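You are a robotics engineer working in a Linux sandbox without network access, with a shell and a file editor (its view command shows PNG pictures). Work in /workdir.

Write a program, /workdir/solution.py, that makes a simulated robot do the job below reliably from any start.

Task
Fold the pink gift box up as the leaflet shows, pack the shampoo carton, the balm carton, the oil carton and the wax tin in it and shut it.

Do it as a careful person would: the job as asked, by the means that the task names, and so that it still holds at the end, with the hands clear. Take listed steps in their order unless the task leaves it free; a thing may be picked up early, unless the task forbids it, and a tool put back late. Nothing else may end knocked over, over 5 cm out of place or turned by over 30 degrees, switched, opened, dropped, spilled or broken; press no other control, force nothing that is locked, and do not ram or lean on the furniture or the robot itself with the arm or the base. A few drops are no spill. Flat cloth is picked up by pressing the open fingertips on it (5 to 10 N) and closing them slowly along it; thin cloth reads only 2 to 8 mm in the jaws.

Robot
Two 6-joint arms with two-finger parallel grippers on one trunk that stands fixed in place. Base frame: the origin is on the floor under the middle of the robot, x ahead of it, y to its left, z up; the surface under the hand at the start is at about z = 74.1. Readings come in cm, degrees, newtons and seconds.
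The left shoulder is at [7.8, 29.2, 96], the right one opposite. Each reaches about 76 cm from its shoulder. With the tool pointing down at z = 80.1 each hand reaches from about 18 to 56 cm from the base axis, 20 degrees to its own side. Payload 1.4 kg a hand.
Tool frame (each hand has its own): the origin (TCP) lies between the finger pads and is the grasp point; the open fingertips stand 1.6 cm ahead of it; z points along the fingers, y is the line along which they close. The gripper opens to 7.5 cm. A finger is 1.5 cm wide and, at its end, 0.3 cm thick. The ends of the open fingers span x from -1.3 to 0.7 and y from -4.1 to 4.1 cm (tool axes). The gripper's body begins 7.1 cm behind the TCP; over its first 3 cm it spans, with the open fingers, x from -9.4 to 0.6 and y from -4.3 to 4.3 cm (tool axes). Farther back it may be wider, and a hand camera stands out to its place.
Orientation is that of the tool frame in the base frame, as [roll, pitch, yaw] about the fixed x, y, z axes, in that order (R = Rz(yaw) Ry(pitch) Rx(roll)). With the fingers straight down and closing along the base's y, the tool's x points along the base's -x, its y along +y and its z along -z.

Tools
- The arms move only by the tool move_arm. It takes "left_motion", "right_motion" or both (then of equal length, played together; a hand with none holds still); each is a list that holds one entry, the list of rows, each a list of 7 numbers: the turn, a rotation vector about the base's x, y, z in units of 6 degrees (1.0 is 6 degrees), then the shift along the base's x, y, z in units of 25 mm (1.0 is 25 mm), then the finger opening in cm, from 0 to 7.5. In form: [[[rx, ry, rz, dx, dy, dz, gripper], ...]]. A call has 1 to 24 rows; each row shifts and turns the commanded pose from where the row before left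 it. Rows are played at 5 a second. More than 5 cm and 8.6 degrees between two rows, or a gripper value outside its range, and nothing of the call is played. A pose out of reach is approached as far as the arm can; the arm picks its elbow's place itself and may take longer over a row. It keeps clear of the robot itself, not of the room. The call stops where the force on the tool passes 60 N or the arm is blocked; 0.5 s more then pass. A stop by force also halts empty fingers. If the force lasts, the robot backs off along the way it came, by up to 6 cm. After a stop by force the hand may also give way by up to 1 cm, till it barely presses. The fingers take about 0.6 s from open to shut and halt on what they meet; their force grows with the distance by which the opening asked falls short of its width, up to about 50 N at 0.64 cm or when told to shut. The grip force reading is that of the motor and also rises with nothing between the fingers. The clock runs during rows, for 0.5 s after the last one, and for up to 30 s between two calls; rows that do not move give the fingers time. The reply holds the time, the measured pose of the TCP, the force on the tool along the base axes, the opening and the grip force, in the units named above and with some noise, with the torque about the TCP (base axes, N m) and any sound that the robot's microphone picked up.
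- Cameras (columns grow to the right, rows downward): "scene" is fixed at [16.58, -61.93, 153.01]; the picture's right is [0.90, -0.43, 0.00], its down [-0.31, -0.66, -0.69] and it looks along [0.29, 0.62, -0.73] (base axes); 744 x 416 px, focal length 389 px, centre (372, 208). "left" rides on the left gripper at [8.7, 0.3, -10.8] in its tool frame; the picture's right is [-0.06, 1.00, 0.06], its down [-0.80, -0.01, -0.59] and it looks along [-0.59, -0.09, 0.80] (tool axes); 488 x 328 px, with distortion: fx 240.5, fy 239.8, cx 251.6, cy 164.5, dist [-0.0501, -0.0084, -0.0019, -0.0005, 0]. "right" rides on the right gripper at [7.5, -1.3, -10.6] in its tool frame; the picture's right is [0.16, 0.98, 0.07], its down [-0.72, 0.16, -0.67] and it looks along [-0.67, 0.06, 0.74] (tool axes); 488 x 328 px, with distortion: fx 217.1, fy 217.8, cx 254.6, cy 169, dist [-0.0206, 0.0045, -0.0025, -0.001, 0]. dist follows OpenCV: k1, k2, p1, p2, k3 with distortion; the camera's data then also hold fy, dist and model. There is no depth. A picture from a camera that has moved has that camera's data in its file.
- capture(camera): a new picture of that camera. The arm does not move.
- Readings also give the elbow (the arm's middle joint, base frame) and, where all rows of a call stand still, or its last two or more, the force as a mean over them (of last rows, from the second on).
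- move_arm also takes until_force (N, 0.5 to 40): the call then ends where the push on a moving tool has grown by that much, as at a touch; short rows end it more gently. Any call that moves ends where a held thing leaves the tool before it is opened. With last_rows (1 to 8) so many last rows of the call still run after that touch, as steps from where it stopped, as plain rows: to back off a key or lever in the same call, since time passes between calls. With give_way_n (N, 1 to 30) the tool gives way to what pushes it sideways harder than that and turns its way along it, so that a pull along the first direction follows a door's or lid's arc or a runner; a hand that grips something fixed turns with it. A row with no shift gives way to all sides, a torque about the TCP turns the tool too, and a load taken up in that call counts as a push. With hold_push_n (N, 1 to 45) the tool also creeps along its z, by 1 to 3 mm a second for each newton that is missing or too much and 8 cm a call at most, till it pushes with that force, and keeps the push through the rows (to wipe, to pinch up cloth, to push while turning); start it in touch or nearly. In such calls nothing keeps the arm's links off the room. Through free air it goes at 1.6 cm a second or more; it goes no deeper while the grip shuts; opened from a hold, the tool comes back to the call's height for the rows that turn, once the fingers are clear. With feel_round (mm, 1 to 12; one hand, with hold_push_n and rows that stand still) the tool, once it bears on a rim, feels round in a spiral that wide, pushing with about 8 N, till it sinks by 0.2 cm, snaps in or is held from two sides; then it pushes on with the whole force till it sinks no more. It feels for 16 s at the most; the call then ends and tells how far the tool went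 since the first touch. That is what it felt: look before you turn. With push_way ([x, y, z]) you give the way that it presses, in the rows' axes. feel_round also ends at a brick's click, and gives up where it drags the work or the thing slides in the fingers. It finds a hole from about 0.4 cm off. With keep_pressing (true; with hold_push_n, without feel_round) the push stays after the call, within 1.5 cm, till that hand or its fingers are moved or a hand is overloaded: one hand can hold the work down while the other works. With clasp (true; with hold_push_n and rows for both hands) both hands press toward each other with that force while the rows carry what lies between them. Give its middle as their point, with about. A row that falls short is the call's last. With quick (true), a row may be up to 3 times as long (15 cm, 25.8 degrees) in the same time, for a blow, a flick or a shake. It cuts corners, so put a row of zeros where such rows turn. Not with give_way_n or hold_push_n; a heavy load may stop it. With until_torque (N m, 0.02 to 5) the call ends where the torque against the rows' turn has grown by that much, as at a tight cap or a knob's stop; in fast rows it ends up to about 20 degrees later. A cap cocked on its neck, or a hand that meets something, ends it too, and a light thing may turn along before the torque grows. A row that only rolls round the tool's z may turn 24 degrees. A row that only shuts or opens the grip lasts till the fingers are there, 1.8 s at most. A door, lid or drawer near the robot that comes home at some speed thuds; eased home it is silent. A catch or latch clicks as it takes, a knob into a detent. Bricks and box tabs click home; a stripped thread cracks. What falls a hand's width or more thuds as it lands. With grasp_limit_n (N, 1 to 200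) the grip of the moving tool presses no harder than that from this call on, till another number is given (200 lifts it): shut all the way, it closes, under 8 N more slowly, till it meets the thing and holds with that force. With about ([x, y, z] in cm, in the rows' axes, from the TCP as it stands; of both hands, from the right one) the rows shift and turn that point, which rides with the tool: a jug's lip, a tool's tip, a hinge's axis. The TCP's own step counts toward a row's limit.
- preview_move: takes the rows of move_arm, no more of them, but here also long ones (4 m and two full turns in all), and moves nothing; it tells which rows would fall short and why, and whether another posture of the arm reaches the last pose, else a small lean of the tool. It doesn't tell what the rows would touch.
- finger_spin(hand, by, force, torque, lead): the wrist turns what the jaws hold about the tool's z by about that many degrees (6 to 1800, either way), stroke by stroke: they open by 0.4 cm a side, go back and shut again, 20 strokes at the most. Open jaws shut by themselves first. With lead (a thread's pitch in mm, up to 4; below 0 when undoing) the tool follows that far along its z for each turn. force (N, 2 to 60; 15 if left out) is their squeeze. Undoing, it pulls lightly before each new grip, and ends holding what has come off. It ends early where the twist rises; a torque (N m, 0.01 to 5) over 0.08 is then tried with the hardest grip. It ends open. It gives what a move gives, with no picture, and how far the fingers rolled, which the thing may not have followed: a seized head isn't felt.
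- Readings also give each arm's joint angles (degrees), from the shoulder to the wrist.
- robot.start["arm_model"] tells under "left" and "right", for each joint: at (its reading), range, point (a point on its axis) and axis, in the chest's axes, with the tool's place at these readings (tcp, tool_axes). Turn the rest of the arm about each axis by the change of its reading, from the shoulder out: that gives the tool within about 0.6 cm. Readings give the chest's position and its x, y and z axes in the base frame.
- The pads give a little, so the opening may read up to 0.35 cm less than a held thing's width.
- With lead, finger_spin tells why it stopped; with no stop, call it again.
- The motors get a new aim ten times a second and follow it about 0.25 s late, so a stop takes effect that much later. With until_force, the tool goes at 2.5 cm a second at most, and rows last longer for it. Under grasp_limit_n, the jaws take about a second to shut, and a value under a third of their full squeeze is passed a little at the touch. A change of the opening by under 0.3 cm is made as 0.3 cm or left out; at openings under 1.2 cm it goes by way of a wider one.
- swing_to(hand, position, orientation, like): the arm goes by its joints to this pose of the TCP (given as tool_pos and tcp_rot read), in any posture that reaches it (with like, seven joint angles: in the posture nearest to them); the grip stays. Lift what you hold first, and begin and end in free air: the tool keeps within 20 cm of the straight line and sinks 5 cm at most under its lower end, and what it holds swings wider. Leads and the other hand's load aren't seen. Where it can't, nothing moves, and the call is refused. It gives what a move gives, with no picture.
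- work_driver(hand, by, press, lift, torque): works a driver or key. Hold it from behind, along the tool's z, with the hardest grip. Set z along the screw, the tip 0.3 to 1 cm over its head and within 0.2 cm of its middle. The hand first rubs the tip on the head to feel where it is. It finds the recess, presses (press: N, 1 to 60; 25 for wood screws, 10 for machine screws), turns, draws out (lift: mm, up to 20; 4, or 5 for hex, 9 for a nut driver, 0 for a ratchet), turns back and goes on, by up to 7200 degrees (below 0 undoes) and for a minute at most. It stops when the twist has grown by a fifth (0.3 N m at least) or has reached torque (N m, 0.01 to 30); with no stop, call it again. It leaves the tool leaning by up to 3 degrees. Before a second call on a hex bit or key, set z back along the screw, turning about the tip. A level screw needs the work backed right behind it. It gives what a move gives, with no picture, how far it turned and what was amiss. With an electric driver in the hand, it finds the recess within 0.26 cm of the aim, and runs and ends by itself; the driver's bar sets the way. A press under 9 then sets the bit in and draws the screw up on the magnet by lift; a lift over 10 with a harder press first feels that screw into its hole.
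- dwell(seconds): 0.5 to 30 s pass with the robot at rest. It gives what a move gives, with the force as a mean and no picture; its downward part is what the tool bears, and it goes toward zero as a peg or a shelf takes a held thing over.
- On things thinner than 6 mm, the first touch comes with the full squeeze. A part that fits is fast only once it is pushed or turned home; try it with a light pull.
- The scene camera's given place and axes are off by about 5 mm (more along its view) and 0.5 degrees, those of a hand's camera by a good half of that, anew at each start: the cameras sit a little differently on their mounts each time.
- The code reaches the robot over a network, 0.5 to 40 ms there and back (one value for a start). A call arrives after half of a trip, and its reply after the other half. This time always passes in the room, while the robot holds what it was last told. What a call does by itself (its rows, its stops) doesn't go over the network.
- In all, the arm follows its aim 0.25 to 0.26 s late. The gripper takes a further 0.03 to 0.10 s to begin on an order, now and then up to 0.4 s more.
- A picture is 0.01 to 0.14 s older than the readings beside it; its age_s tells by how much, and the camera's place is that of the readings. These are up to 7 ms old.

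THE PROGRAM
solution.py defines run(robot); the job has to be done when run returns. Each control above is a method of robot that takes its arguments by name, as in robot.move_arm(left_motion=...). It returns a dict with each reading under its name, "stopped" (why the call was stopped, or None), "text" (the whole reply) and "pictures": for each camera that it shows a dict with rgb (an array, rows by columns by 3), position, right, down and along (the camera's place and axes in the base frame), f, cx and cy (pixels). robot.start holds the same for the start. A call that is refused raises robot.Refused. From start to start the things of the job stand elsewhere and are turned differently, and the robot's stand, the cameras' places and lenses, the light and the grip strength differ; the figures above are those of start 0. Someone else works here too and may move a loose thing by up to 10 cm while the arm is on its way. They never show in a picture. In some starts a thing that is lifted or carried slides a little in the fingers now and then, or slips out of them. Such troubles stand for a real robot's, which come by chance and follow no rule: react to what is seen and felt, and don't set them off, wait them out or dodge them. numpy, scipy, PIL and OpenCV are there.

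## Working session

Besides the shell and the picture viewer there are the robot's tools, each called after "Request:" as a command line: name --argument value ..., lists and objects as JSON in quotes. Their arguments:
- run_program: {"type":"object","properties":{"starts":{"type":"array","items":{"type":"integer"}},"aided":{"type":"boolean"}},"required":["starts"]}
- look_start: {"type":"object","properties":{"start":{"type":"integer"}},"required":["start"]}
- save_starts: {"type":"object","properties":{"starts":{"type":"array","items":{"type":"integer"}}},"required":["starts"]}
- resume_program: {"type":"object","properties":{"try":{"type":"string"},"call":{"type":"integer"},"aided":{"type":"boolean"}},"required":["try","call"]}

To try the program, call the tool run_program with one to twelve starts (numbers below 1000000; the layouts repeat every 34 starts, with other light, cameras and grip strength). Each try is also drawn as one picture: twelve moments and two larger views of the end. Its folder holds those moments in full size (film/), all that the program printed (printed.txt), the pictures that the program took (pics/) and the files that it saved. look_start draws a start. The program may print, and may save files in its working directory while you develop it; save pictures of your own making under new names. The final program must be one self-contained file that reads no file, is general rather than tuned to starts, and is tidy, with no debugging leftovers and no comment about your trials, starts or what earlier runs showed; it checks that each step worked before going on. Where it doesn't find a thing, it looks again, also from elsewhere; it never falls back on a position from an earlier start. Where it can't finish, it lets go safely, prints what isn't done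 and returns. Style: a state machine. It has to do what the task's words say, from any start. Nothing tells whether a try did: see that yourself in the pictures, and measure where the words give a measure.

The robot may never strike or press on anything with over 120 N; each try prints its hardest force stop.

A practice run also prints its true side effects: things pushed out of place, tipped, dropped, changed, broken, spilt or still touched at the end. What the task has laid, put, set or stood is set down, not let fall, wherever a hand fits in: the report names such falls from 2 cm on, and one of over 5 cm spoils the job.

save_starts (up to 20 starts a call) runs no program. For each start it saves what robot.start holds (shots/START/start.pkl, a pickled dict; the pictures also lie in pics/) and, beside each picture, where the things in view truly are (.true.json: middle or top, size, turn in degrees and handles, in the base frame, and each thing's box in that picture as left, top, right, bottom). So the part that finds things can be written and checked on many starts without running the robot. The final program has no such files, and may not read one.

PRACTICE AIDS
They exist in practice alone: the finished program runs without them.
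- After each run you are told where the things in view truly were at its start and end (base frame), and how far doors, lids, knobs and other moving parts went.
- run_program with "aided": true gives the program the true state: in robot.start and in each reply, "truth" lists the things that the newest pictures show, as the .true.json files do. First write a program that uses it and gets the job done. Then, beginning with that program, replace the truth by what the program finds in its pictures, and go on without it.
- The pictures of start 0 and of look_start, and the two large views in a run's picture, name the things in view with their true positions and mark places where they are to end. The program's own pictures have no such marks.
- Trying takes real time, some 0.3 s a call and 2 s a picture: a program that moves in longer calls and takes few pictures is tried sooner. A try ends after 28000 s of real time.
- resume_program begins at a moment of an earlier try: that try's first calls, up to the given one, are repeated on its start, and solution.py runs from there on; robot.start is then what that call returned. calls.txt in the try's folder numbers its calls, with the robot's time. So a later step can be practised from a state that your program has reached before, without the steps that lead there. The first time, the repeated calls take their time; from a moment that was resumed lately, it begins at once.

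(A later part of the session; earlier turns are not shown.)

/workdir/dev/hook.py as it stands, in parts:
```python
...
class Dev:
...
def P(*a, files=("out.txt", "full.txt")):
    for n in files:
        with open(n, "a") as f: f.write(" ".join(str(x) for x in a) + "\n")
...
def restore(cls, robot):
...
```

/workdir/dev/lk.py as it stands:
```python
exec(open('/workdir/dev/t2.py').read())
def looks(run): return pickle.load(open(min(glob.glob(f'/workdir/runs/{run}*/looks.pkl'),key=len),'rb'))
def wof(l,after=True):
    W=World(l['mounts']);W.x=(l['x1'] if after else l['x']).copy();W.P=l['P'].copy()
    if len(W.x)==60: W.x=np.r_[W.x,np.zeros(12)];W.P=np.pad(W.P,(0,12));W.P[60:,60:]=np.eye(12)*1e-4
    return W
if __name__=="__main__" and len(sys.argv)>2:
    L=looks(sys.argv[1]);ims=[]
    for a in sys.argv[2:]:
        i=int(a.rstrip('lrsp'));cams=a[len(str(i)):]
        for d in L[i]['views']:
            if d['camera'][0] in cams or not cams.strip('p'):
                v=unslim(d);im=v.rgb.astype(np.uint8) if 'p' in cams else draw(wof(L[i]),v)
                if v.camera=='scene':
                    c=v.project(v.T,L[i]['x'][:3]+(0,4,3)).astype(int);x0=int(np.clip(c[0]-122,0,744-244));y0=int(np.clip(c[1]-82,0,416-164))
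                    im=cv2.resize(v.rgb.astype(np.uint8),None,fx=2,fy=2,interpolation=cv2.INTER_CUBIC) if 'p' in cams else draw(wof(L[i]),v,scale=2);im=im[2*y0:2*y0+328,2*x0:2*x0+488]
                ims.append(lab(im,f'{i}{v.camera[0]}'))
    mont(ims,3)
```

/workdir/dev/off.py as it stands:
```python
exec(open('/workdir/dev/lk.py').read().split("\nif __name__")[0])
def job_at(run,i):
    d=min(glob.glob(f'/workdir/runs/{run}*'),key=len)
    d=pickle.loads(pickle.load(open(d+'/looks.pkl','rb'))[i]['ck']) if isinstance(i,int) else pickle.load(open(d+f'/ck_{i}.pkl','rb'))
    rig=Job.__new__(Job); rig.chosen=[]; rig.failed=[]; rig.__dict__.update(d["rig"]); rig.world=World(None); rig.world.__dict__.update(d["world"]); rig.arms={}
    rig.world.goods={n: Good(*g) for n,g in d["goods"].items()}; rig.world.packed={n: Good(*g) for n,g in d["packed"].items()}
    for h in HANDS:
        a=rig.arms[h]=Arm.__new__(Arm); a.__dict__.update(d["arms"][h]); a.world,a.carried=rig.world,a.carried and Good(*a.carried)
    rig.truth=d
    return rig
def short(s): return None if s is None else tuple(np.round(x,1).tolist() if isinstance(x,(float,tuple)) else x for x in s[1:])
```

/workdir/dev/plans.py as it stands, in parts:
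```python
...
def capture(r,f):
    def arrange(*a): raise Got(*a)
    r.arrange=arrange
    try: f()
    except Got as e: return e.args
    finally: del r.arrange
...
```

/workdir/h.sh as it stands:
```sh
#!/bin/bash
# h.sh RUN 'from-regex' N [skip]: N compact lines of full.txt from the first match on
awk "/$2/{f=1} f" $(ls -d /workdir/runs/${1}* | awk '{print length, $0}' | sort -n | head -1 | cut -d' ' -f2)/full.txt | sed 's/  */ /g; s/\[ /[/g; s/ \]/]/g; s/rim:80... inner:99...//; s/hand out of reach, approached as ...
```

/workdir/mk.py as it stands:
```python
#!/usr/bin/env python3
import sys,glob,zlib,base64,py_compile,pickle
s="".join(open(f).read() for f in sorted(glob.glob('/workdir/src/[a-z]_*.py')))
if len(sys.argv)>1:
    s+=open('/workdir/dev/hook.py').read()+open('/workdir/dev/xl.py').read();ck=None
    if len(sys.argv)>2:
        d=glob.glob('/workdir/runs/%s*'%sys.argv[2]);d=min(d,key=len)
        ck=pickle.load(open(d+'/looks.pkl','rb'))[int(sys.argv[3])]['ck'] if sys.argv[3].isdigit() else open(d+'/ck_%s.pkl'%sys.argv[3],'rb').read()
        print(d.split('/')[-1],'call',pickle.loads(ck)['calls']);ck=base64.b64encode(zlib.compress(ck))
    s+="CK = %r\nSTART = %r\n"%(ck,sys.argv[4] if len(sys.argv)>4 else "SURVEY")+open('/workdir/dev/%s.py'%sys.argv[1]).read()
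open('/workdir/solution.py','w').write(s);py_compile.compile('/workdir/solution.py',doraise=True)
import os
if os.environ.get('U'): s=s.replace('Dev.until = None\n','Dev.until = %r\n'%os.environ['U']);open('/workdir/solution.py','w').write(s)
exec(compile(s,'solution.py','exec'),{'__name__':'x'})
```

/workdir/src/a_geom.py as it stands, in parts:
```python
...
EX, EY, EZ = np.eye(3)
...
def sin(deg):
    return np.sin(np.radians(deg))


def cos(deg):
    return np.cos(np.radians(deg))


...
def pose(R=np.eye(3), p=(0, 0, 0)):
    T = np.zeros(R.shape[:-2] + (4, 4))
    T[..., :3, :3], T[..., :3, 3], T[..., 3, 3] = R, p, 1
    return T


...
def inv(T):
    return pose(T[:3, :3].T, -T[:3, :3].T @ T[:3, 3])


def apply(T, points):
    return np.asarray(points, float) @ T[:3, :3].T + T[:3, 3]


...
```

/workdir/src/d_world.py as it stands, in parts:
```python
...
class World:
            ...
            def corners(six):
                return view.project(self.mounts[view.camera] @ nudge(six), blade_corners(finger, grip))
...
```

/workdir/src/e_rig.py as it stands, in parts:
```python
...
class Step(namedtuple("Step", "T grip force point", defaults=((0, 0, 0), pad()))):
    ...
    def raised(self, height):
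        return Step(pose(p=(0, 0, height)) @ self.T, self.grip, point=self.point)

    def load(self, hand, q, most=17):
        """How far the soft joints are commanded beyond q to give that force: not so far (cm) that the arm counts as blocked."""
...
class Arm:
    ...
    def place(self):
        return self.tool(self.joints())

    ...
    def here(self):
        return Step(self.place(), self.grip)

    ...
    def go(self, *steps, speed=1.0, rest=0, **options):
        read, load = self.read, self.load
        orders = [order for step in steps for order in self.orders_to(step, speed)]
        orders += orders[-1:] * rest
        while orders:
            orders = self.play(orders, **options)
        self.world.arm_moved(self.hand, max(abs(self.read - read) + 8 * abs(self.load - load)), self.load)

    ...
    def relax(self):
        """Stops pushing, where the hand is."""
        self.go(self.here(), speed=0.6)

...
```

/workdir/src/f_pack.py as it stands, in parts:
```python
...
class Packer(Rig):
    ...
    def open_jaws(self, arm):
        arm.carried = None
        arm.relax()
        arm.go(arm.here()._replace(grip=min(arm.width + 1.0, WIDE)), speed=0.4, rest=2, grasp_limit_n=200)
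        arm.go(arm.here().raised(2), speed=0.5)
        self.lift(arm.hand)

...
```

```bash
cd /workdir && python3 - <<'E'
import pickle,numpy as np
L=pickle.load(open('runs/127_start35/looks.pkl','rb'))
last=None
for i,l in enumerate(L[100:],100):
    b=l['box'];c,s=np.cos(np.radians(b['yaw'])),np.sin(np.radians(b['yaw']))
    o=''
    for n in ('shampoo carton','balm carton','oil carton','wax tin'):
        t=l['things'][n];d=np.array(t['centre'])-b['centre']
        o+=' %s(%.1f %.1f %.1f %d t%s)'%(n[0],c*d[0]+s*d[1],-s*d[0]+c*d[1],d[2],(t['yaw']-b['yaw'])%180,t.get('tilt'))
    if i in (112,115,118,119,120,121,123,125,129,130,131,133,140,145,150,155,160,165,170,175): print(i,l['call'],o)
print({n:L[118]['things'][n].get('size') for n in ('shampoo carton','balm carton','oil carton','wax tin')})
E
python3 dev/lk.py 127_start35 118 129
```

```text
112 1020  s(-11.8 1.1 1.0 84 t180) b(-6.8 0.1 1.4 90 t0) o(5.9 -2.1 6.8 90 t1) w(10.7 36.0 1.1 59 t0)
115 1044  s(-11.8 1.1 1.0 84 t180) b(-6.8 0.1 1.4 90 t0) o(6.2 -1.5 1.3 89 t0) w(0.6 -1.8 7.9 129 t1)
118 1070  s(-11.8 1.1 1.0 84 t180) b(-6.8 0.1 1.4 90 t0) o(6.2 -1.5 1.3 89 t0) w(0.6 -1.7 1.4 130 t0)
119 1074  s(-11.8 1.1 1.0 84 t180) b(-6.8 0.1 1.4 90 t0) o(6.2 -1.5 1.3 89 t0) w(0.6 -1.7 1.4 130 t0)
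120 1083  s(-12.0 -2.2 1.0 97 t180) b(-6.9 0.2 1.4 89 t0) o(6.1 -1.6 1.3 89 t0) w(0.4 -1.8 1.4 129 t0)
121 1088  s(-12.0 -2.2 1.0 97 t180) b(-6.9 0.2 1.4 89 t0) o(6.1 -1.6 1.3 89 t0) w(0.4 -1.8 1.4 129 t0)
123 1104  s(-12.1 -2.0 1.0 99 t180) b(-6.9 0.2 1.4 90 t0) o(6.1 -1.3 1.3 89 t0) w(0.4 -1.6 1.4 130 t0)
125 1116  s(-12.1 -1.9 1.0 99 t180) b(-6.8 0.3 1.4 90 t0) o(6.1 -1.3 1.3 89 t0) w(0.4 -1.6 1.4 130 t0)
129 1155  s(-12.1 -2.0 1.0 99 t180) b(-6.9 0.2 1.4 90 t0) o(6.1 -1.3 1.3 89 t0) w(0.4 -1.6 1.4 130 t0)
130 1166  s(-12.1 -4.4 1.0 99 t180) b(-6.8 0.2 1.4 90 t0) o(6.1 -1.4 1.3 89 t0) w(0.4 -1.6 1.4 130 t0)
131 1177  s(-12.1 -4.4 1.0 99 t180) b(-6.8 0.2 1.4 90 t0) o(6.0 -1.5 1.3 88 t0) w(0.4 -1.6 1.4 130 t0)
133 1190  s(-12.1 -4.4 1.0 99 t180) b(-6.8 0.2 1.4 90 t0) o(6.0 -1.5 1.3 88 t0) w(0.4 -1.6 1.4 130 t0)
140 1252  s(-12.1 -3.7 1.0 99 t180) b(-6.8 0.2 1.4 90 t0) o(6.0 -1.5 1.3 89 t0) w(0.4 -1.7 1.4 130 t0)
145 1285  s(-12.5 -3.4 1.0 100 t180) b(-6.8 0.2 1.4 90 t0) o(6.2 -1.4 1.3 89 t0) w(0.5 -1.6 1.4 130 t0)
150 1333  s(-12.7 -3.6 1.0 100 t180) b(-6.8 0.1 1.4 89 t0) o(6.0 -1.6 1.3 88 t0) w(0.3 -1.7 1.4 129 t0)
155 1376  s(-12.7 -3.6 1.0 100 t180) b(-6.8 0.1 1.4 89 t0) o(6.0 -1.6 1.3 88 t0) w(0.3 -1.7 1.4 129 t0)
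160 1419  s(-12.7 -2.7 1.0 100 t180) b(-6.8 0.2 1.4 90 t0) o(6.0 -1.5 1.3 88 t0) w(0.3 -1.7 1.4 129 t0)
165 1464  s(-12.7 -2.9 1.0 101 t180) b(-6.8 0.0 1.4 90 t0) o(6.1 -1.4 1.3 89 t0) w(0.4 -1.7 1.4 130 t0)
170 1508  s(-12.7 -2.9 1.0 101 t180) b(-6.8 0.0 1.4 90 t0) o(6.1 -1.4 1.3 89 t0) w(0.4 -1.7 1.4 130 t0)
175 1538  s(-12.9 -2.4 1.0 102 t180) b(-6.8 0.2 1.4 90 t0) o(6.1 -1.5 1.3 88 t0) w(0.4 -1.7 1.4 129 t0)
{'shampoo carton': [9.2, 4.1, 2.2], 'balm carton': [11.2, 3.8, 2.3], 'oil carton': [7.6, 2.5, 2.2], 'wax tin': [5.2, 5.2, 2.3]}
```

View /workdir/v/a.png

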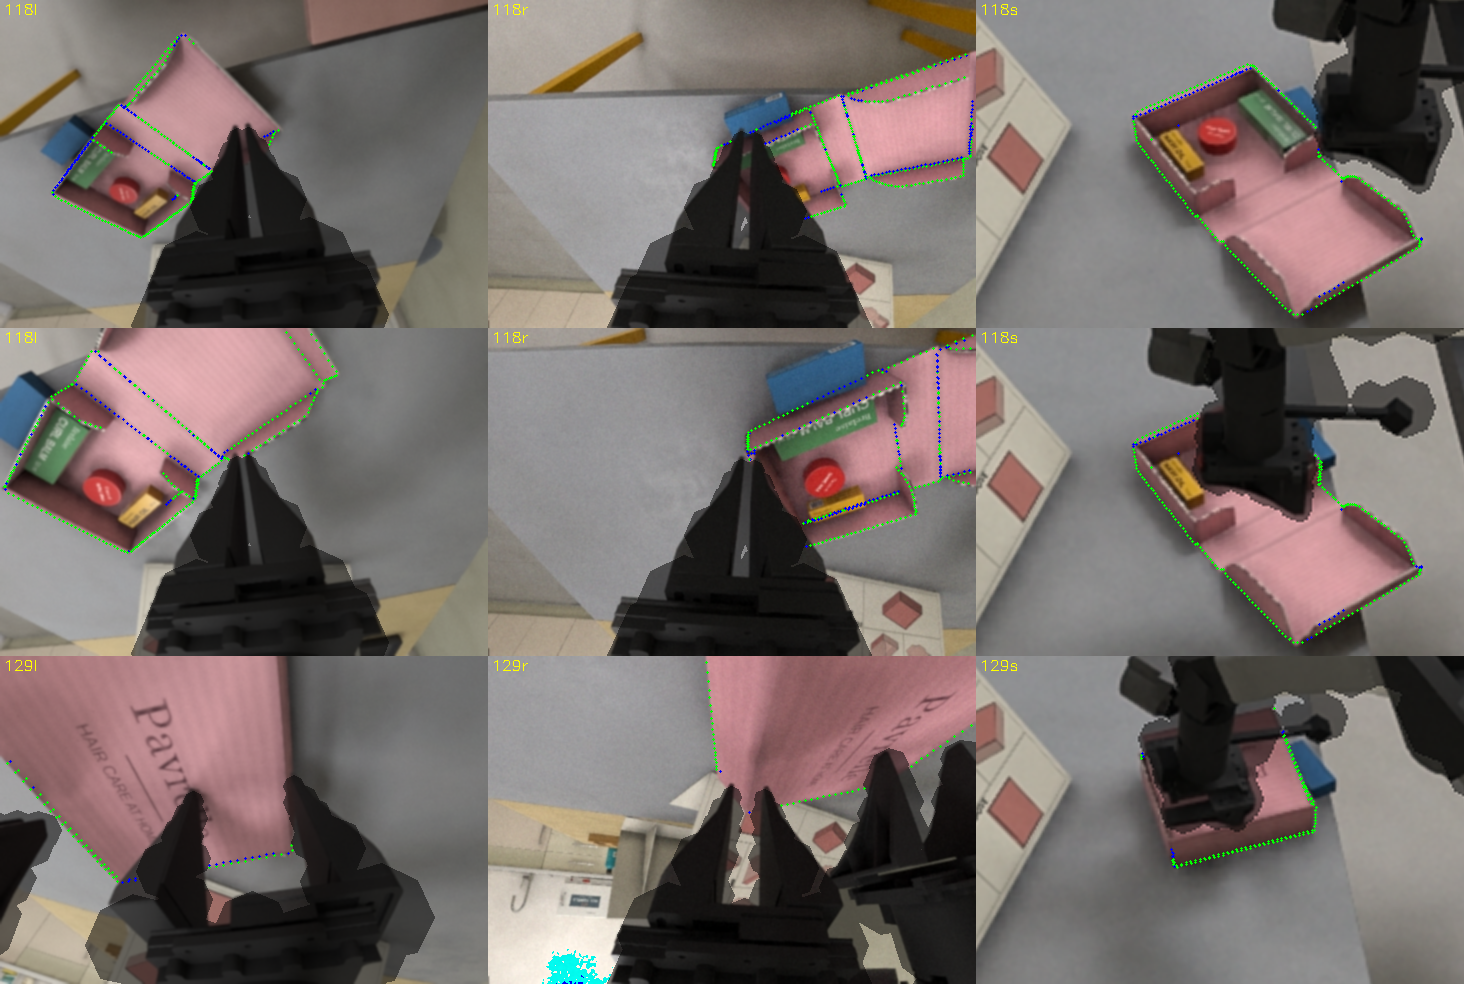

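```bash
cd /workdir && cat src/f_pack.py src/e_goods.py
```

```text
# ---------------------------------------------------------------- packing

BITE = 1.25   # how far below a good's top the fingertips reach


class Grasp(namedtuple("Grasp", "hand turn lean")):
    """A hand that closes across a good's width."""

    def step(self, good, opening, rise=0.0):
        R, point = rot(EZ, heading(good.T[:, 0]) + self.turn) @ DOWN @ rot(EY, -self.lean), np.array([-0.25, 0, 1.6])
        return Step(tool_at(R, good.place() + (good.size[2] - BITE + rise) * EZ, point),
                    min(good.size[1] + opening, WIDE), point=point)


class Hook(namedtuple("Hook", "outward slant turn length")):
    """Shut fingers that reach over a good in this direction, to draw it so far the other way."""

    def step(self, good, drawn, pull=0.0):
        F, point = rot(EZ, self.outward), np.array([-0.4, 0, 1.6])
        beyond = ((good.corners() - good.place()) @ F[:, 0]).max() + 1.1 * np.tan(RAD * (self.slant + 16)) - drawn
        R = F @ rot(EY, -self.slant) @ rot(EZ, self.turn) @ DOWN
        return Step(tool_at(R, good.place() + F @ (beyond, 0, 1.2), point), 0.2, -pull * F[:, 0], point)


class Packer(Rig):
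    """The ways of finding, fetching and stowing the goods."""

    def find_goods(self, views, names):
        """Takes for each good the find on which the views agree best."""
        world, eyes, poses = self.world, [self.world.eye(view) for view in views], self.world.poses()
        for name in names:
            masks = [cv2.dilate(view.tinted(KINDS[name][0]), np.ones((5, 5))) for view in views]
            best = (1.0, None)
            for good, score in itertools.chain(*[spot_good(*seen, name, poses, world.x[2]) for seen in zip(views, eyes)]):
                for view, eye, mask in zip(views, eyes, masks):
                    px = view.project(eye, good.dots(0.8))[None]
                    score += 0.5 * np.mean(view.shows(px) * (2.0 * sample(mask, px) - 1))
                if self.inland(good.place()) > 0 and score > best[0]:
                    best = (score, good)
            world.goods.pop(name, None)
            if best[1]:
                world.goods[name] = best[1]

    def seek_goods(self, names, views=()):
        """Looks for these goods from where the hands are, then from elsewhere."""
        self.find_goods([*views, *self.look()], names)
        for (x, y, turn), hand in itertools.product(((32, 36, 0), (24, 44, 45), (22, 22, -20), (36, 12, -30)), HANDS):
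            missing = [name for name in names if name not in self.world.goods]
            if missing:
                self.alone(hand, Step(pose(rot(EZ, turn * SIDE[hand]) @ DOWN, (x, y * SIDE[hand], self.world.x[2] + 21)), 3))
                self.find_goods(self.look(), missing)

    def sight(self, view, guess, resize=0.005):
        """The good as the view shows it near the guess, or None."""
        eye, poses = self.world.eye(view), self.world.poses()
        hull = cv2.convexHull(np.float32(view.project(eye, guess.corners())))
        near = [blob for blob in blobs(view, guess.name) if cv2.intersectConvexConvex(hull, blob)[0] > 0.25 * cv2.contourArea(blob)]
        if near:
            good, overlap = fit_good(view, eye, cv2.convexHull(np.vstack(near))[:, 0], guess, poses, resize)
            if overlap > 0.55:
                return good
        return None

    def slot(self, good):
        """Where the good is let down in the box, and how it is then slid to make room for the next one."""
        (length, width, _), packed = good.size, [other.corners() for other in self.world.packed.values()]
        if not packed:
            x, y, turn, slide = width / 2 - 7.2, 0.2, 90, (0, 0)
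        elif len(packed) == 1:
            left = packed[0][:, 0].max()
            x, y, turn = (left + 8.9) / 2, 6.8 - width / 2, 0
            slide = (min(left + 0.1, 7.1 - length) + length / 2 - x, 0.2)
        elif len(packed) == 2:
            back = packed[1][:, 1].min()
            x, y, turn = 7.0 - width / 2, (back - 7.35) / 2, 90
            slide = (0, back - length / 2 - 0.1 - y)
        else:
            x, y = (packed[0][:, 0].max() + packed[2][:, 0].min()) / 2, (packed[1][:, 1].min() - 6.5) / 2
            turn, slide = 0, (0, 0)
        box = self.world.box()
        return good._replace(T=box @ pose(rot(EZ, turn), (x, y, BOARD))), box[:3, :2] @ slide

    def grasps(self, good, opening):
        """Ranked ways of holding the good where it is."""
        options = []
        for hand, turn, lean in itertools.product(HANDS, range(0, 360, 30 if good.name == TIN else 180), (0, 10, 20, 30, -10, -20)):
            grasp = Grasp(hand, turn, lean)
            options.append((0.0015 * lean ** 2, hand, [grasp.step(good, opening, rise) for rise in (0, 7.5)], grasp))
        return self.rank(options, self.standing(good.name), (), self.leeway(good))

    def leeway(self, good):
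        """How far a hand may enter the leaflet's space, since the good lies free there."""
        return max(7 - self.off_leaflet(good.place()), 0)

    def draw_near(self, good):
        """Hooks the fingers behind a good that no hand can take, and draws it to where one can."""
        hand = "left" if good.place()[1] > 0 else "right"
        arm, blocks, options = self.arms[hand], self.standing(good.name) + panel_blocks(self.world.poses()), []
        outward = heading(good.place()[:2] - SHOULDER[hand][:2])
        for veer, length in itertools.product(range(-80, 81, 20), range(3, 22, 3)):
            shift = -length * rot(EZ, outward + veer)[:, 0]
            swept = good.dots() + np.linspace(0, shift, 8)[:, None]
            gaps = np.min([block_distance(swept - 2 * EZ, *block).min(1) for block in blocks], 0)
            if gaps.min() > min(gaps[0] - 0.2, 1.5) and self.inland(swept[-1]).min() > 3:
                ease = self.best(self.grasps(good.moved(pose(p=0.85 * shift)), 2.4))[0]
                cost = min(0.1 * length + 0.01 * abs(veer) - ease, 16 - 0.4 * length * cos(veer))
                hooks = [Hook(outward + veer, slant, turn, length) for slant in (10, 25, 38, 50) for turn in (90, -90)]
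                options += [(cost + 0.0008 * hook.slant ** 2, hand, [hook.step(good, -1).raised(6), hook.step(good, -1),
                                                                     hook.step(good, length)], hook) for hook in hooks]
        hook = self.best(self.rank(options, self.standing(good.name), (), self.leeway(good) + 2))[1]
        if hook is None:
            raise Setback(f"the {good.name} is out of reach")
        self.alone(hand, hook.step(good, -1))
        good = self.confirm(hand, good)
        arm.settle(hook.step(good, -1))
        arm.go(hook.step(good, 0, 1), hook.step(good, hook.length, 1), speed=0.6, rest=1)
        arm.relax()
        self.world.goods[good.name] = good.moved(hook.step(good, hook.length).T @ inv(hook.step(good, 0).T))
        self.lift(hand)

    def confirm(self, hand, good):
        """The good as the hand over it sees it."""
        seen = self.sight(self.picture(hand), good, 0.04)
        if seen is None or norm(seen.place() - good.place()) > 3:
            raise Setback(f"the {good.name} is not where it was")
        return seen

    def pick(self, good, grasp):
        arm = self.arms[grasp.hand]
        opening = 2.4 if self.room(grasp.hand, [grasp.step(good, 2.4)], self.standing(good.name))[0] > 1 else 1.2
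        self.alone(grasp.hand, grasp.step(good, opening))
        good = self.confirm(grasp.hand, good)
        arm.settle(grasp.step(good, opening, 3))
        good = self.world.goods[good.name] = self.confirm(grasp.hand, good)
        arm.settle(grasp.step(good, opening, BITE + 0.6))
        arm.go(grasp.step(good, opening), speed=0.4, rest=1)
        if arm.miss(grasp.step(good, opening))[2] > 0.6:
            raise Setback(f"the fingers do not pass the {good.name}")
        arm.go(grasp.step(good, -1.2), rest=6, grasp_limit_n=9)
        if abs(arm.width - good.size[1]) > 0.7:
            raise Setback(f"the {good.name} is not in the jaws")
        arm.carry(good)
        del self.world.goods[good.name]
        self.lift(grasp.hand)

    def check_load(self, arm):
        """Looks at the box, and at how the good now sits in the jaws."""
        view = self.look([arm.hand])[0]
        seen = self.sight(view, arm.carried.moved(arm.place()))
        if arm.width < arm.carried.size[1] - 0.9:
            raise Setback(f"the {arm.carried.name} has slipped out")
        if seen:
            arm.carry(seen)

    def stow(self, grasp):
        """Sets the carried good down in its slot."""
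        arm, world = self.arms[grasp.hand], self.world

        def above(rise):
            step = grasp.step(self.slot(arm.carried)[0], 0)
            held, slot = arm.carried.moved(step.T), self.slot(arm.carried)[0]
            return Step(pose(p=slot.place() - held.place() + rise * EZ) @ step.T, arm.grip, point=step.point)

        self.alone(arm.hand, above(0))
        for _ in range(3):
            for rise in (5.8, 3.0):
                self.check_load(arm)
                arm.settle(above(rise))
            arm.go(above(1.2), speed=0.4, rest=1)
            if arm.miss(above(1.2))[2] < 0.5:
                break
            arm.go(above(5.8))
            world.loosen_box(0.5, 2)
            self.review(arm.hand)
        else:
            raise Setback(f"the {arm.carried.name} does not go into its place")
        slid = above(0.15)._replace(T=pose(p=self.slot(arm.carried)[1]) @ above(0.15).T)
        arm.go(above(0.5), slid.raised(0.3), slid.raised(-0.15)._replace(force=-2 * EZ), speed=0.3, rest=1)
        world.packed[arm.carried.name] = arm.carried.moved(inv(world.box()) @ slid.raised(-0.15).T)
        self.open_jaws(arm)
        world.loosen_box(0.5, 2)
        self.review(arm.hand)

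    def open_jaws(self, arm):
        arm.carried = None
        arm.relax()
        arm.go(arm.here()._replace(grip=min(arm.width + 1.0, WIDE)), speed=0.4, rest=2, grasp_limit_n=200)
        arm.go(arm.here().raised(2), speed=0.5)
        self.lift(arm.hand)

    def review(self, hand):
        """Measures where the packed goods lie."""
        world, view = self.world, self.look([hand, "scene"])[0]
        for name, good in world.packed.items():
            seen = self.sight(view, good.moved(world.box()))
            if seen:
                world.packed[name] = seen.moved(inv(world.box()))

    def set_down(self, arm, blocks=()):
        """Lowers the carried good on a free spot of the table, away from these blocks too."""
        good, blocks, options = arm.carried, [*blocks, *self.standing(), *panel_blocks(self.world.poses())], []
        for x, y, turn in itertools.product(range(28, 53, 4), range(8, 53, 4), range(0, 360, 45)):
            lying = good._replace(T=pose(rot(EZ, turn), (x, y * SIDE[arm.hand], self.world.x[2])))
            gap = min(self.inland(lying.dots()).min(), *(block_distance(lying.dots(), *block).min() for block in blocks))
            step = Step(lying.T @ inv(good.T), arm.grip)
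            options.append((0.02 * y - min(gap, 5), arm.hand, [step, step.raised(7.5)], step))
        step = self.best(self.rank(options))[1]
        self.lift(arm.hand)
        self.alone(arm.hand, step)
        arm.go(step.raised(1), step._replace(force=-2 * EZ), speed=0.6, rest=1)
        self.open_jaws(arm)


# ---------------------------------------------------------------- the goods

TIN = "wax tin"
KINDS = {   # tint and usual size
    "balm carton": (Tint(130, 38, 0.17, 1.1), (10.7, 3.65, 2.2)),
    "shampoo carton": (Tint(208, 24, 0.33, 1.1), (10.1, 4.4, 2.2)),
    "oil carton": (Tint(42, 16, 0.35, 1.1), (8.0, 2.6, 2.2)),
    TIN: (Tint(2, 16, 0.52, 1.1), (5.3, 5.3, 2.2)),
}
COMPASS = rot(EZ, np.arange(0, 360, 10))[:, :2, 0]


class Good(namedtuple("Good", "name T size")):
    """A carton or the tin; T is the pose of the middle of its foot."""

    def block(self):
        return self.T, self.size * (-0.5, -0.5, 0), self.size * (0.5, 0.5, 1)

    def corners(self):
        foot = COMPASS[::2] if self.name == TIN else np.array([(1, 1), (-1, 1), (-1, -1), (1, -1)])
        return apply(self.T, np.vstack([np.insert(foot / 2, 2, z, 1) for z in (0, 1)]) * self.size)

    def dots(self, share=1.0):
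        """Points spread over this share of the top."""
        share *= 0.8 if self.name == TIN else 1
        return apply(self.T, np.mgrid[-1:1:8j, -1:1:4j, 1:2].reshape(3, -1).T * self.size * (share / 2, share / 2, 1))

    def place(self):
        return self.T[:3, 3]

    def moved(self, T):
        return self._replace(T=T @ self.T)


def blobs(view, name):
    """Outlines of the patches that have this good's tint."""
    mask = cv2.morphologyEx(view.tinted(KINDS[name][0]), cv2.MORPH_OPEN, np.ones((3, 3))) * view.free
    mask = cv2.morphologyEx(mask, cv2.MORPH_CLOSE, np.ones((7, 7)))
    hulls = [cv2.convexHull(contour) for contour in cv2.findContours(mask, cv2.RETR_EXTERNAL, cv2.CHAIN_APPROX_SIMPLE)[0]]
    return [np.float32(hull[:, 0]) for hull in hulls if cv2.contourArea(hull) > 60]


def fit_good(view, eye, blob, guess, poses, resize):
    """The good near the guess whose outline matches the blob, and how much the two overlap (1 at best)."""
    extent, glare = (blob @ COMPASS.T).max(0) + 0.8, view.glare()

    def varied(v):
        stretch = v[[3, 3, 5]] if guess.name == TIN else v[3:]
        return Good(guess.name, guess.T @ pose(rot(EZ, 10 * v[2]), (*v[:2], 0)), guess.size * (1 + resize * stretch))

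    def misses(v, clear):
        reach = view.project(eye, varied(v).corners()) @ COMPASS.T
        miss = extent - reach.max(0)
        short = np.sqrt(np.log1p(miss ** 2 / 4)) * clear[reach.argmax(0)]
        return np.r_[np.where(miss > 0, 2 * np.arcsinh(miss / 4), -short), 0.1 * v[:3], v[3:]]

    def visible(points):
        px = view.project(eye, points)
        return view.shows(px) & (sample(glare, px[None])[0] == 0) & (hits(poses, eye[:3, 3], points).min(0) > 0.97)

    v, clear = np.zeros(6), np.full(len(guess.corners()), 0.5)
    for _ in range(3):
        v = least_squares(misses, v, args=(clear,), max_nfev=15).x
        clear = visible(varied(v).corners())
    good = varied(v)
    hull = cv2.convexHull(np.float32(view.project(eye, good.corners())))
    common = cv2.intersectConvexConvex(hull, blob)[0]
    due = cv2.contourArea(hull) * max(visible(good.dots(0.85)).mean(), 0.5)
    return good, min(common / max(due + cv2.contourArea(blob) - common, 1), 1) - 0.03 * norm(v[3:])


def spot_good(view, eye, name, poses, z):
    """All that looks like this good, lying at this height, with how well it does."""
    size = np.array(KINDS[name][1])
    for blob in blobs(view, name):
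        middle, sides, turn = cv2.minAreaRect(np.float32(view.on_plane(eye, blob, z + 1.5)[:, :2]))
        if 12 < middle[0] < 82 and abs(middle[1]) < 68 and 0.3 < np.prod(sides) / np.prod(size[:2]) < 3.5:
            T = pose(rot(EZ, turn + 90 * (sides[1] > sides[0])), (*middle, z))
            yield fit_good(view, eye, blob, Good(name, T, size), poses, 0.05)
```

```bash
cd /workdir && ./h.sh 127_start35 'stow.*' 400 | awk '/pick shampoo/{f=1} f' | head -64
```

```text
 pick shampoo carton Grasp(hand='right', turn=0, lean=10)
 l [-10.8 45.4 17.3] m [-0.2 0. -0.1] F [0 0 -1] g3.0/0 
 r [-2.3 -27.7 7.5] m [-0.1 -0.1 -0.1] F [1 0 0] g6.5/0 
 r [-1.7 -27.4 3.8] m [-0.1 -0.1 -0.1] F [0 -1 -2] g6.5/0 
 r [-1.8 -27.3 2.7] m [-0.2 0.1 -0.] F [0 0 0] g6.5/0 
 r [-1.8 -27.3 2.6] m [-0.2 0. -0.1] F [1 0 -1] g6.5/0 
 r [-1.7 -27.3 2.7] m [-0. 0.1 -0.1] F [1 0 1] g6.5/0 
 r [-1.5 -27.3 1.1] m [0.1 0.1 0.2] F [1 0 0] g6.5/0 
 r [-1.6 -27.3 0.9] m [0.1 0.1 -0.] F [1 -1 0] g4.0/11 
 r [-2.2 -27.3 7.5] m [0. 0. -0.1] F [0 0 1] g4.0/12 
 stow Grasp(hand='right', turn=0, lean=10)
 r [2.2 4.8 7.6] m [-0.1 0. 0.1] F [1 1 1] g4.0/12 
 look#91 c885 r 0.79 [-0.2 0.1 -0.3 -0.3] 
 r [2.8 4.8 7.] m [-0.1 -0. -0.] F [0 0 0] g4.0/11 
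 look#92 c887 r 0.79 [-0.2 0.1 -0.3 -0.3] 
 r [2.8 4.8 4.1] m [-0. 0. -0.1] F [3 1 1] g4.0/12 
 r [2.9 4.7 2.4] m [-0. -0. 0.] F [-1 -1 -1] g4.0/12 
 r [1.5 4.8 1.2] m [0.2 -0.2 0.1] F [-4 -1 -4] g4.0/12 
 r [1. 4.5 1.2] m [0.1 -0.2 0.1] F [-1 -1 0] g4.0/12 
 r [1.2 4.4 1.4] m [0.2 -0.1 0.2] F [0 0 1] g5.0/0 
 r [1.4 4.4 3.6] m [0.2 -0. 0.2] F [-6 -2 1] g5.0/0 
 r [1.6 4.2 7.5] m [0.2 -0.2 0.] F [1 1 0] g5.0/0 
 look#93 c896 rs 0.81 [-0.2 0.1 -0.3 -0.3] 
 look#94 c899 lrs 0.84 [-0.2 0.1 -0.3 -0.4] 
 drag [40.5 -8. 4.5]
 r [-9.1 0. 7.8] m [0.1 0. 0.2] F [-3 -2 0] g4.0/33 
 look#95 c902 rs 0.79 [-0.2 0.1 -0.3 -0.3] 
 r [-9.2 0.1 6.] m [-0. 0.1 0.2] F [1 1 -2] g4.0/33 
 r [-9.2 0.1 6.] m [-0. 0.1 0.2] F [0 0 -3] g4.0/33 
 r [-9.2 0.1 6.] m [-0. 0.1 0.2] F [-1 0 -2] g4.0/33 
 r [-9.4 -0.1 5.7] m [-0.2 -0.1 2.9] F [1 0 -17] g4.0/31 
 r [-14.3 0.3 3.4] m [0.2 -0.4 0.4] F [1 1 -2] g4.0/32 lid=8 back=8 box=41.3,-8.6,4,t59
 r [-9.5 -0.2 3.3] m [-0. -0.2 -0.1] F [0 0 0] g4.0/31 box=41.0,-8.7,4,t61
 r [-9.6 -0.2 3.] m [-0.1 -0.1 -0.3] F [-1 0 0] g4.0/33 box=40.5,-8.7,4,t65
 r [-9.6 -0.3 7.2] m [-0. -0.1 -0.3] F [1 0 0] g4.0/33 back=4 box=46.3,-8.2,4,t0
 look#96 c913 lrs 0.81 [-0.4 0.2 -0.3 0.1] 
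 drag [46.5 -8. 32.5]
 r [-9.3 -0.1 7.2] m [-0.1 -0.1 -0.3] F [1 0 0] g4.0/33 
 look#97 c916 rs 0.76 [-0.4 0.2 -0.3 0.] 
 r [-9.1 0. 5.9] m [0.1 0. 0.1] F [0 1 -1] g4.0/33 
 r [-9. 0. 5.8] m [0.2 0. 3.] F [1 1 -18] g3.9/31 
 r [-5.9 -2.7 5.8] m [1.6 1.7 2.8] F [4 -1 -12] g3.9/30 s-=92 box=49.1,-7.4,25,t0
 r [-9.5 0.1 5.8] m [-0. 0.1 -0.] F [0 0 1] g3.9/31 
 r [-9.5 0.2 5.9] m [0.1 0.1 0.1] F [-1 -1 -1] g3.9/33 
 r [-9.5 0.2 7.5] m [-0.1 -0. -0.] F [0 0 0] g3.9/33 
 look#98 c925 lrs 0.84 [-0.3 0.2 -0.3 0.] 
 drag [46.5 -8. 32.5]
 r [-9.2 -0. 7.5] m [0. -0. -0.] F [1 0 -1] g3.9/33 
 look#99 c928 rs 0.76 [-0.3 0.2 -0.3 0.] 
 r [-9.2 0.1 5.9] m [-0. 0.1 0.1] F [1 0 -4] g3.9/34 
 r [-9.3 0. 5.8] m [-0.1 0. 3.] F [1 -1 -16] g3.9/32 
 r [-9.8 -0.2 5.7] m [1.7 0.7 2.7] F [1 -3 -10] g3.9/32 
 r [-9.5 -0. 5.8] m [0.2 -0.1 0.2] F [-3 0 0] g3.9/32 
 r [-9.5 0.1 5.8] m [0. 0.1 -0.] F [0 0 0] g3.9/29 
 r [-9.4 0.2 7.5] m [0.1 0.1 -0.] F [0 0 -1] g3.9/29 
 look#100 c937 lrs 0.86 [-0.2 0.1 -0.3 0.] 
 drag [46.5 -8. 32.5]
 r [-9.2 0. 7.4] m [-0. 0. -0.1] F [0 0 0] g3.9/29 
 look#101 c940 rs 0.78 [-0.2 0.1 -0.3 0.] 
 r [-9.2 0.1 5.8] m [-0. 0.1 0.] F [-1 0 0] g3.9/29 
 r [-9.2 0.1 5.8] m [-0. 0.1 3.] F [1 -1 -15] g3.9/33 
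 r [-9.8 -0. 5.7] m [1.8 0.8 2.7] F [0 -3 -10] g3.9/34 
 r [-9.7 0.1 5.9] m [-0.2 -0. 0.2] F [0 0 0] g3.9/34 
 r [-9.7 0.1 6.1] m [0. 0. 0.2] F [-1 0 0] g3.9/30 
```

```bash
cd /workdir && grep -n "spread" runs/127_start35/full.txt; cat dev/gp.py; python3 - <<'E'
exec(open('/workdir/dev/off.py').read())
for k in (94,97,109,112,115,118):
    j=job_at('127_start35',k)
    print(k,' '.join('%s x%s y%s'%(n[0],np.round([g.corners()[:,0].min(),g.corners()[:,0].max()],1),np.round([g.corners()[:,1].min(),g.corners()[:,1].max()],1)) for n,g in j.world.packed.items()))
E
python3 dev/lk.py 127_start35 92 93 94
```

```text
exec(open('/workdir/dev/off.py').read())
for d in sorted(sum([glob.glob(f'/workdir/runs/{r}*') for r in sys.argv[1].split(',')],[])):
    try: c=pickle.load(open(d+'/ck_pack.pkl','rb'))
    except Exception: continue
    b=c['box'];B=inv(pose(rot(EZ,b['yaw']),b['centre']));s=d.split('/')[-1]
    for n in KINDS:
        t=c['things'][n];g=Good(*c['packed'][n]);p=apply(B,t['centre']);e=g.corners()
        s+=" |%s x[%.1f %.1f] y[%.1f %.1f] e%.1f,%.1f z%.1f"%(n[0],e[:,0].min(),e[:,0].max(),e[:,1].min(),e[:,1].max(),*(p-g.place())[:2],p[2])
    print(s)
94 b x[-7.3 -3.4] y[-5.3  5.7] s x[-3.3  5.8] y[2.9 7. ]
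97 b x[-7.3 -3.4] y[-5.3  5.7] s x[-3.3  5.8] y[2.9 7. ]
109 b x[-7.3 -3.4] y[-5.3  5.7] s x[-3.3  5.8] y[2.9 7. ]
112 b x[-7.3 -3.4] y[-5.3  5.7] s x[-3.3  5.8] y[2.9 7. ]
115 b x[-7.3 -3.4] y[-5.3  5.7] s x[-3.3  5.8] y[2.9 7. ] o x[4.7 7.4] y[-5.2  2.4]
118 b x[-7.3 -3.4] y[-5.3  5.7] s x[-3.3  5.8] y[2.9 7. ] o x[5.  7.5] y[-5.3  2.3] w x[-2.2  2.8] y[-4.1  0.9]
```

View /workdir/v/a.png

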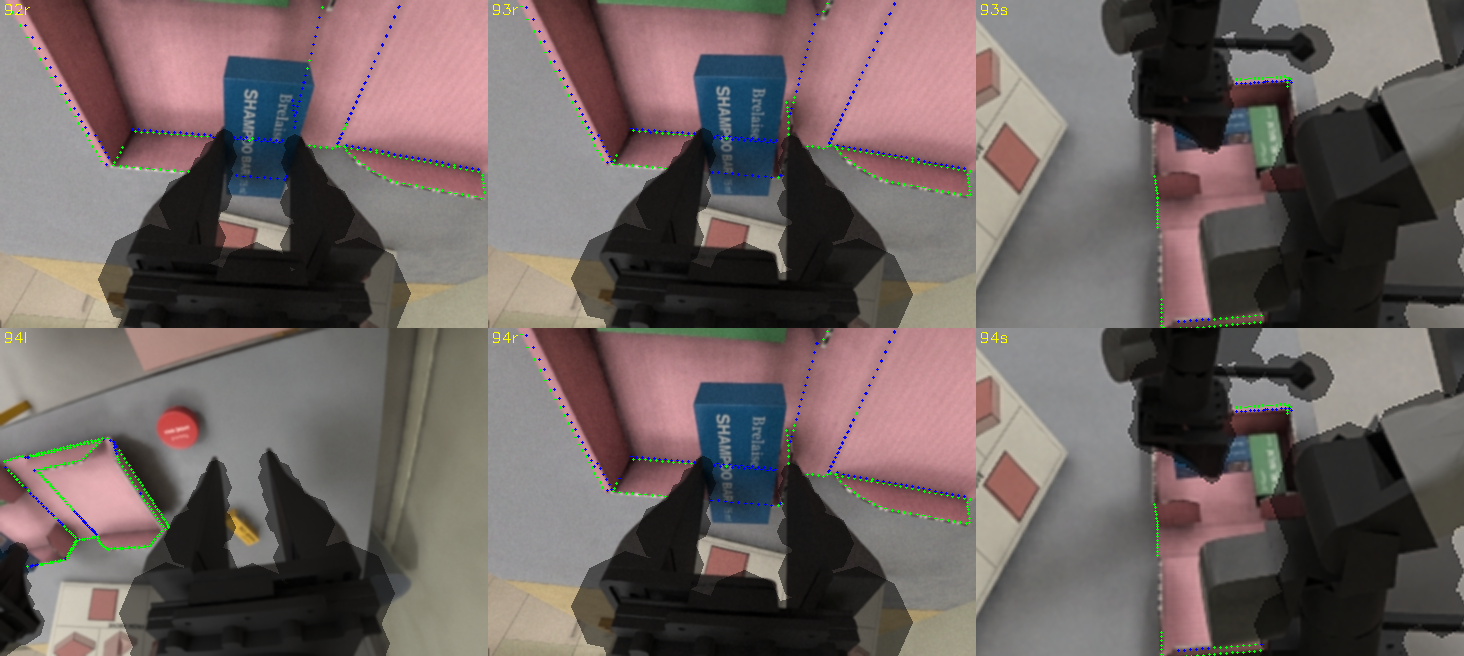

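```bash
cd /workdir && cat > dev/x3.py <<'E'
def main(robot):
    Dev.cheat = False; Dev.verbose = 2
    job = restore(Job, robot); W = job.world; arm = job.arms["right"]
    def T(tag):
        robot.capture(camera="right"); t = Dev.things["shampoo carton"]; P(tag, apply(inv(arm.place()), t["centre"]).round(2), t["centre"], t["yaw"], t["tilt"])
    T("now"); robot.dwell(seconds=8); T("dwell")
    arm.go(arm.here().raised(-6.1), speed=0.5, rest=1); T("down")
    arm.go(arm.here().raised(3), speed=0.5, rest=1); T("up")
    arm.go(arm.here()._replace(grip=2.9), rest=5, grasp_limit_n=9); T("shut")
    arm.go(arm.here().raised(-3.1)._replace(force=-2 * EZ), speed=0.5, rest=1); T("down")
    job.open_jaws(arm); T("opened")
E
./mk.py x3 127_start35 93 PACK
```

```text
127_start35 call 896
```

Request:
resume_program --try "127_start35" --call 896 --aided true

```text
start 35: the program ran to its end; ended at 1340 s after 16 calls; force stops 1, the hardest at 60 N; side effects: care shampoo was dropped, not set down; shampoo carton was let fall 5 cm into its place; picture: runs/128_start35/film.png
truly, at the start (base frame, cm): pink gift box middle [50.0, -9.0, 74.9], turned -7.0 degrees; shampoo carton middle [46.9, -35.9, 75.9], turned 14.0 degrees; pink gift box inside top [50.0, -8.9, 75.1], turned -7.0 degrees; balm carton middle [45.9, -46.4, 76.0], turned 150.0 degrees; oil carton middle [56.2, 32.2, 75.9], turned -156.0 degrees; wax tin middle [35.9, 27.6, 76.0], turned -88.0 degrees; pink gift box left back ear middle [39.9, 2.8, 74.9], turned to 0.0 degrees (shut 90.0, open 0.0); pink gift box left lid wing middle [42.1, 13.0, 74.9], turned to 0.0 degrees (shut 90.0, open 0.0); pink gift box left side middle [38.5, -7.6, 74.9], turned to 0.0 degrees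 (shut 90.0, open 0.0); pink gift box lid middle [52.5, 11.3, 74.9], turned to 0.0 degrees (shut 90.0, open 0.0); pink gift box back wall middle [51.3, 1.4, 74.9], turned to -0.0 degrees (shut 90.0, open 0.0); pink gift box lid flap middle [53.7, 20.8, 74.9], turned to 0.0 degrees (shut 90.0, open 0.0); pink gift box left front ear middle [37.2, -18.3, 74.9], turned to -0.0 degrees (shut 90.0, open 0.0); pink gift box right lid wing middle [63.0, 10.3, 74.9], turned to 0.0 degrees (shut 90.0, open 0.0); pink gift box right back ear middle [62.7, -0.1, 74.9], turned to 0.0 degrees (shut 90.0, open 0.0); pink gift box front wall middle [48.7, -19.5, 74.9], turned to -0.0 degrees (shut 90.0, open 0.0)
truly, at the end (base frame, cm): pink gift box middle [46.1, -8.4, 74.9], turned 5.0 degrees; shampoo carton middle [47.4, -4.7, 82.5], turned 13.0 degrees; pink gift box inside top [46.1, -8.2, 75.1], turned 5.0 degrees; balm carton middle [40.9, -8.6, 76.3], turned -84.0 degrees; oil carton middle [56.2, 32.2, 75.9], turned -156.0 degrees; wax tin middle [35.9, 27.6, 76.0], turned -88.0 degrees; pink gift box right back ear middle [52.0, -0.1, 77.3], turned to 92.0 degrees (shut 90.0, open 0.0); pink gift box right side middle [55.3, -7.6, 77.3], turned to 88.9 degrees (shut 90.0, open 0.0); pink gift box left back ear middle [39.0, -1.2, 77.3], turned to 90.8 degrees (shut 90.0, open 0.0); pink gift box back wall middle [45.3, 2.1, 75.0], turned to 2.3 degrees (shut 90.0, open 0.0); pink gift box wall top middle [46.8, -16.2, 79.7], turned to 82.2 degrees (shut 90.0, open 0.0); pink gift box left side middle [37.0, -9.1, 77.3], turned to 90.3 degrees (shut 90.0, open 0.0); pink gift box inner wall middle [46.7, -15.8, 77.4], turned to 96.9 degrees (shut 90.0, open 0.0);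 pink gift box front wall middle [46.8, -16.5, 77.3], turned to 89.4 degrees (shut 90.0, open 0.0); pink gift box right front ear middle [53.0, -15.7, 77.4], turned to 89.6 degrees (shut 90.0, open 0.0); pink gift box left front ear middle [40.6, -16.7, 77.3], turned to 89.6 degrees (shut 90.0, open 0.0)
truly, parts that move: pink gift box left back ear turns from 90 (shut) to 0 (open) degrees: 0 at the start, -39.8 to 172 on the way, 90.8 at the end; pink gift box left lid wing turns from 90 (shut) to 0 (open) degrees: 0 at the start, 0 to 172 on the way, 98.6 at the end; pink gift box left side turns from 90 (shut) to 0 (open) degrees: 0 at the start, 0 to 151.9 on the way, 90.3 at the end; pink gift box lid turns from 90 (shut) to 0 (open) degrees: 0 at the start, -0.1 to 46.7 on the way, 5.2 at the end; pink gift box back wall turns from 90 (shut) to 0 (open) degrees: -0 at the start, -0.9 to 77.4 on the way, 2.3 at the end; pink gift box lid flap turns from 90 (shut) to 0 (open) degrees: 0 at the start, 0 to 114.7 on the way, 60.6 at the end; pink gift box left front ear turns from 90 (shut) to 0 (open) degrees: -0 at the start, -39.3 to 172 on the way, 89.6 at the end; pink gift box right lid wing turns from 90 (shut) to 0 (open) degrees: 0 at the start, 0 to 165.8 on the way, 92.2 at the end
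```

```bash
cd /workdir && ./h.sh 128 . 40
```

```text
now [-0.28 -0.55 1.06] [47.7, -4.5, 82.6] 9.0 1
dwell [-0.28 -0.55 1.06] [47.7, -4.5, 82.6] 9.0 1
 r [1.6 4.3 1.4] m [0. 0.1 0.1] F [0 0 0] g5.0/0 
down [-0.35 -0.54 1.15] [47.8, -4.4, 76.5] 9.0 1
 r [1.6 4.2 4.2] m [-0. -0.1 -0.2] F [0 0 1] g5.0/0 
up [-0.25 -0.58 1.16] [47.7, -4.5, 79.3] 9.0 1
 r [1.5 4.2 4.3] m [-0. -0. 0.1] F [0 1 0] g4.1/12 
shut [-0.32 -0.16 1.17] [47.7, -4.1, 79.4] 9.0 1
 r [1.3 4. 1.2] m [-0.2 -0.2 -0.] F [6 3 -2] g4.1/12 
down [-0.33 -0.03 1.14] [47.5, -4.2, 76.3] 9.0 2
 r [1.3 4.1 1.3] m [-0. 0.1 0.1] F [-3 -2 -1] g4.1/12 
 r [1.2 4. 1.3] m [-0.1 -0.1 -0.] F [0 1 0] g5.1/0 
 r [1.4 4.2 3.5] m [0.2 0.2 0.3] F [3 2 0] g5.1/0 
 r [1.3 4.1 7.5] m [-0.1 -0. -0.] F [0 1 2] g5.1/0 
opened [-0.22 -0.69 1.23] [47.4, -4.7, 82.5] 13.0 3
END call 912 t=1340 be-=91 w-=99 s-=90 lid=5 back=2 flap=61 fe-=90 w+=92 be+=92 front=89 inner=97 rim=82 fe+=90 s+=89 box=46.1,-8.4,5,t
```

```bash
cd /workdir && cat > dev/x3.py <<'E'
def main(robot):
    Dev.cheat = False; Dev.verbose = 2
    job = restore(Job, robot); W = job.world; arm = job.arms["right"]
    def T(tag):
        robot.capture(camera="right"); t = Dev.things["shampoo carton"]; P(tag, apply(inv(arm.place()), t["centre"]).round(2), t["centre"], t["yaw"], t["tilt"]); return t["centre"][2]
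    low = arm.here().raised(-6.25); low = low._replace(T=pose(p=(0.6, -1, 0)) @ low.T)
    for press in (3, 7, 12):
        arm.go(low, speed=0.5); arm.go(low._replace(force=-press * EZ), speed=0.3, rest=1); T("down")
        arm.go(low._replace(force=-press * EZ, grip=5.8), speed=0.3, rest=2); T("open")
        arm.relax(); arm.go(low.raised(1.5)._replace(grip=5.8), speed=0.5, rest=1)
        if T("up") < 76.8: break
E
./mk.py x3 127_start35 93 PACK
```

```text
127_start35 call 896
```

Request:
resume_program --try "127_start35" --call 896 --aided true

```text
start 35: the program ran to its end; ended at 1325 s after 8 calls; force stops 0; side effects: the hand isn't clear of care shampoo; picture: runs/129_start35/film.png
truly, at the start (base frame, cm): pink gift box middle [50.0, -9.0, 74.9], turned -7.0 degrees; shampoo carton middle [46.9, -35.9, 75.9], turned 14.0 degrees; pink gift box inside top [50.0, -8.9, 75.1], turned -7.0 degrees; balm carton middle [45.9, -46.4, 76.0], turned 150.0 degrees; oil carton middle [56.2, 32.2, 75.9], turned -156.0 degrees; wax tin middle [35.9, 27.6, 76.0], turned -88.0 degrees; pink gift box left back ear middle [39.9, 2.8, 74.9], turned to 0.0 degrees (shut 90.0, open 0.0); pink gift box left lid wing middle [42.1, 13.0, 74.9], turned to 0.0 degrees (shut 90.0, open 0.0); pink gift box left side middle [38.5, -7.6, 74.9], turned to 0.0 degrees (shut 90.0, open 0.0); pink gift box lid middle [52.5, 11.3, 74.9], turned to 0.0 degrees (shut 90.0, open 0.0); pink gift box back wall middle [51.3, 1.4, 74.9], turned to -0.0 degrees (shut 90.0, open 0.0); pink gift box lid flap middle [53.7, 20.8, 74.9], turned to 0.0 degrees (shut 90.0, open 0.0); pink gift box left front ear middle [37.2, -18.3, 74.9], turned to -0.0 degrees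 (shut 90.0, open 0.0); pink gift box right lid wing middle [63.0, 10.3, 74.9], turned to 0.0 degrees (shut 90.0, open 0.0); pink gift box right back ear middle [62.7, -0.1, 74.9], turned to 0.0 degrees (shut 90.0, open 0.0); pink gift box front wall middle [48.7, -19.5, 74.9], turned to -0.0 degrees (shut 90.0, open 0.0)
truly, at the end (base frame, cm): pink gift box middle [46.1, -8.4, 74.9], turned 5.0 degrees; shampoo carton middle [48.3, -5.4, 76.2], turned 9.0 degrees; pink gift box inside top [46.1, -8.2, 75.1], turned 5.0 degrees; balm carton middle [40.9, -8.6, 76.3], turned -85.0 degrees; oil carton middle [56.2, 32.2, 75.9], turned -156.0 degrees; wax tin middle [35.9, 27.6, 76.0], turned -88.0 degrees; pink gift box right back ear middle [52.0, -0.1, 77.3], turned to 92.0 degrees (shut 90.0, open 0.0); pink gift box right side middle [55.3, -7.6, 77.3], turned to 88.9 degrees (shut 90.0, open 0.0); pink gift box back wall middle [45.3, 2.1, 75.0], turned to 2.3 degrees (shut 90.0, open 0.0); pink gift box left back ear middle [39.0, -1.2, 77.3], turned to 90.8 degrees (shut 90.0, open 0.0); pink gift box inner wall middle [46.7, -15.8, 77.4], turned to 96.9 degrees (shut 90.0, open 0.0); pink gift box wall top middle [46.8, -16.2, 79.7], turned to 82.2 degrees (shut 90.0, open 0.0); pink gift box front wall middle [46.8, -16.5, 77.3], turned to 89.4 degrees (shut 90.0, open 0.0); pink gift box left side middle [37.0, -9.1, 77.3], turned to 90.3 degrees (shut 90.0, open 0.0); pink gift box lid middle [44.4, 12.0, 76.1], turned to 5.2 degrees (shut 90.0, open 0.0); pink gift box right lid wing middle [53.0, 12.8, 78.0], turned to 92.2 degrees (shut 90.0, open 0.0)
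truly, parts that move: pink gift box left back ear turns from 90 (shut) to 0 (open) degrees: 0 at the start, 0 to 90.8 on the way, 90.8 at the end; pink gift box left lid wing turns from 90 (shut) to 0 (open) degrees: 0 at the start, 0 to 0 on the way, 0 at the end; pink gift box left side turns from 90 (shut) to 0 (open) degrees: 0 at the start, 0 to 90.3 on the way, 90.3 at the end; pink gift box lid turns from 90 (shut) to 0 (open) degrees: 0 at the start, 0 to 5.2 on the way, 5.2 at the end; pink gift box back wall turns from 90 (shut) to 0 (open) degrees: -0 at the start, -0 to 2.3 on the way, 2.3 at the end; pink gift box lid flap turns from 90 (shut) to 0 (open) degrees: 0 at the start, 0 to 0 on the way, 0 at the end; pink gift box left front ear turns from 90 (shut) to 0 (open) degrees: -0 at the start, -0 to -0 on the way, -0 at the end; pink gift box right lid wing turns from 90 (shut) to 0 (open) degrees: 0 at the start, 0 to 92.2 on the way, 92.2 at the end
```

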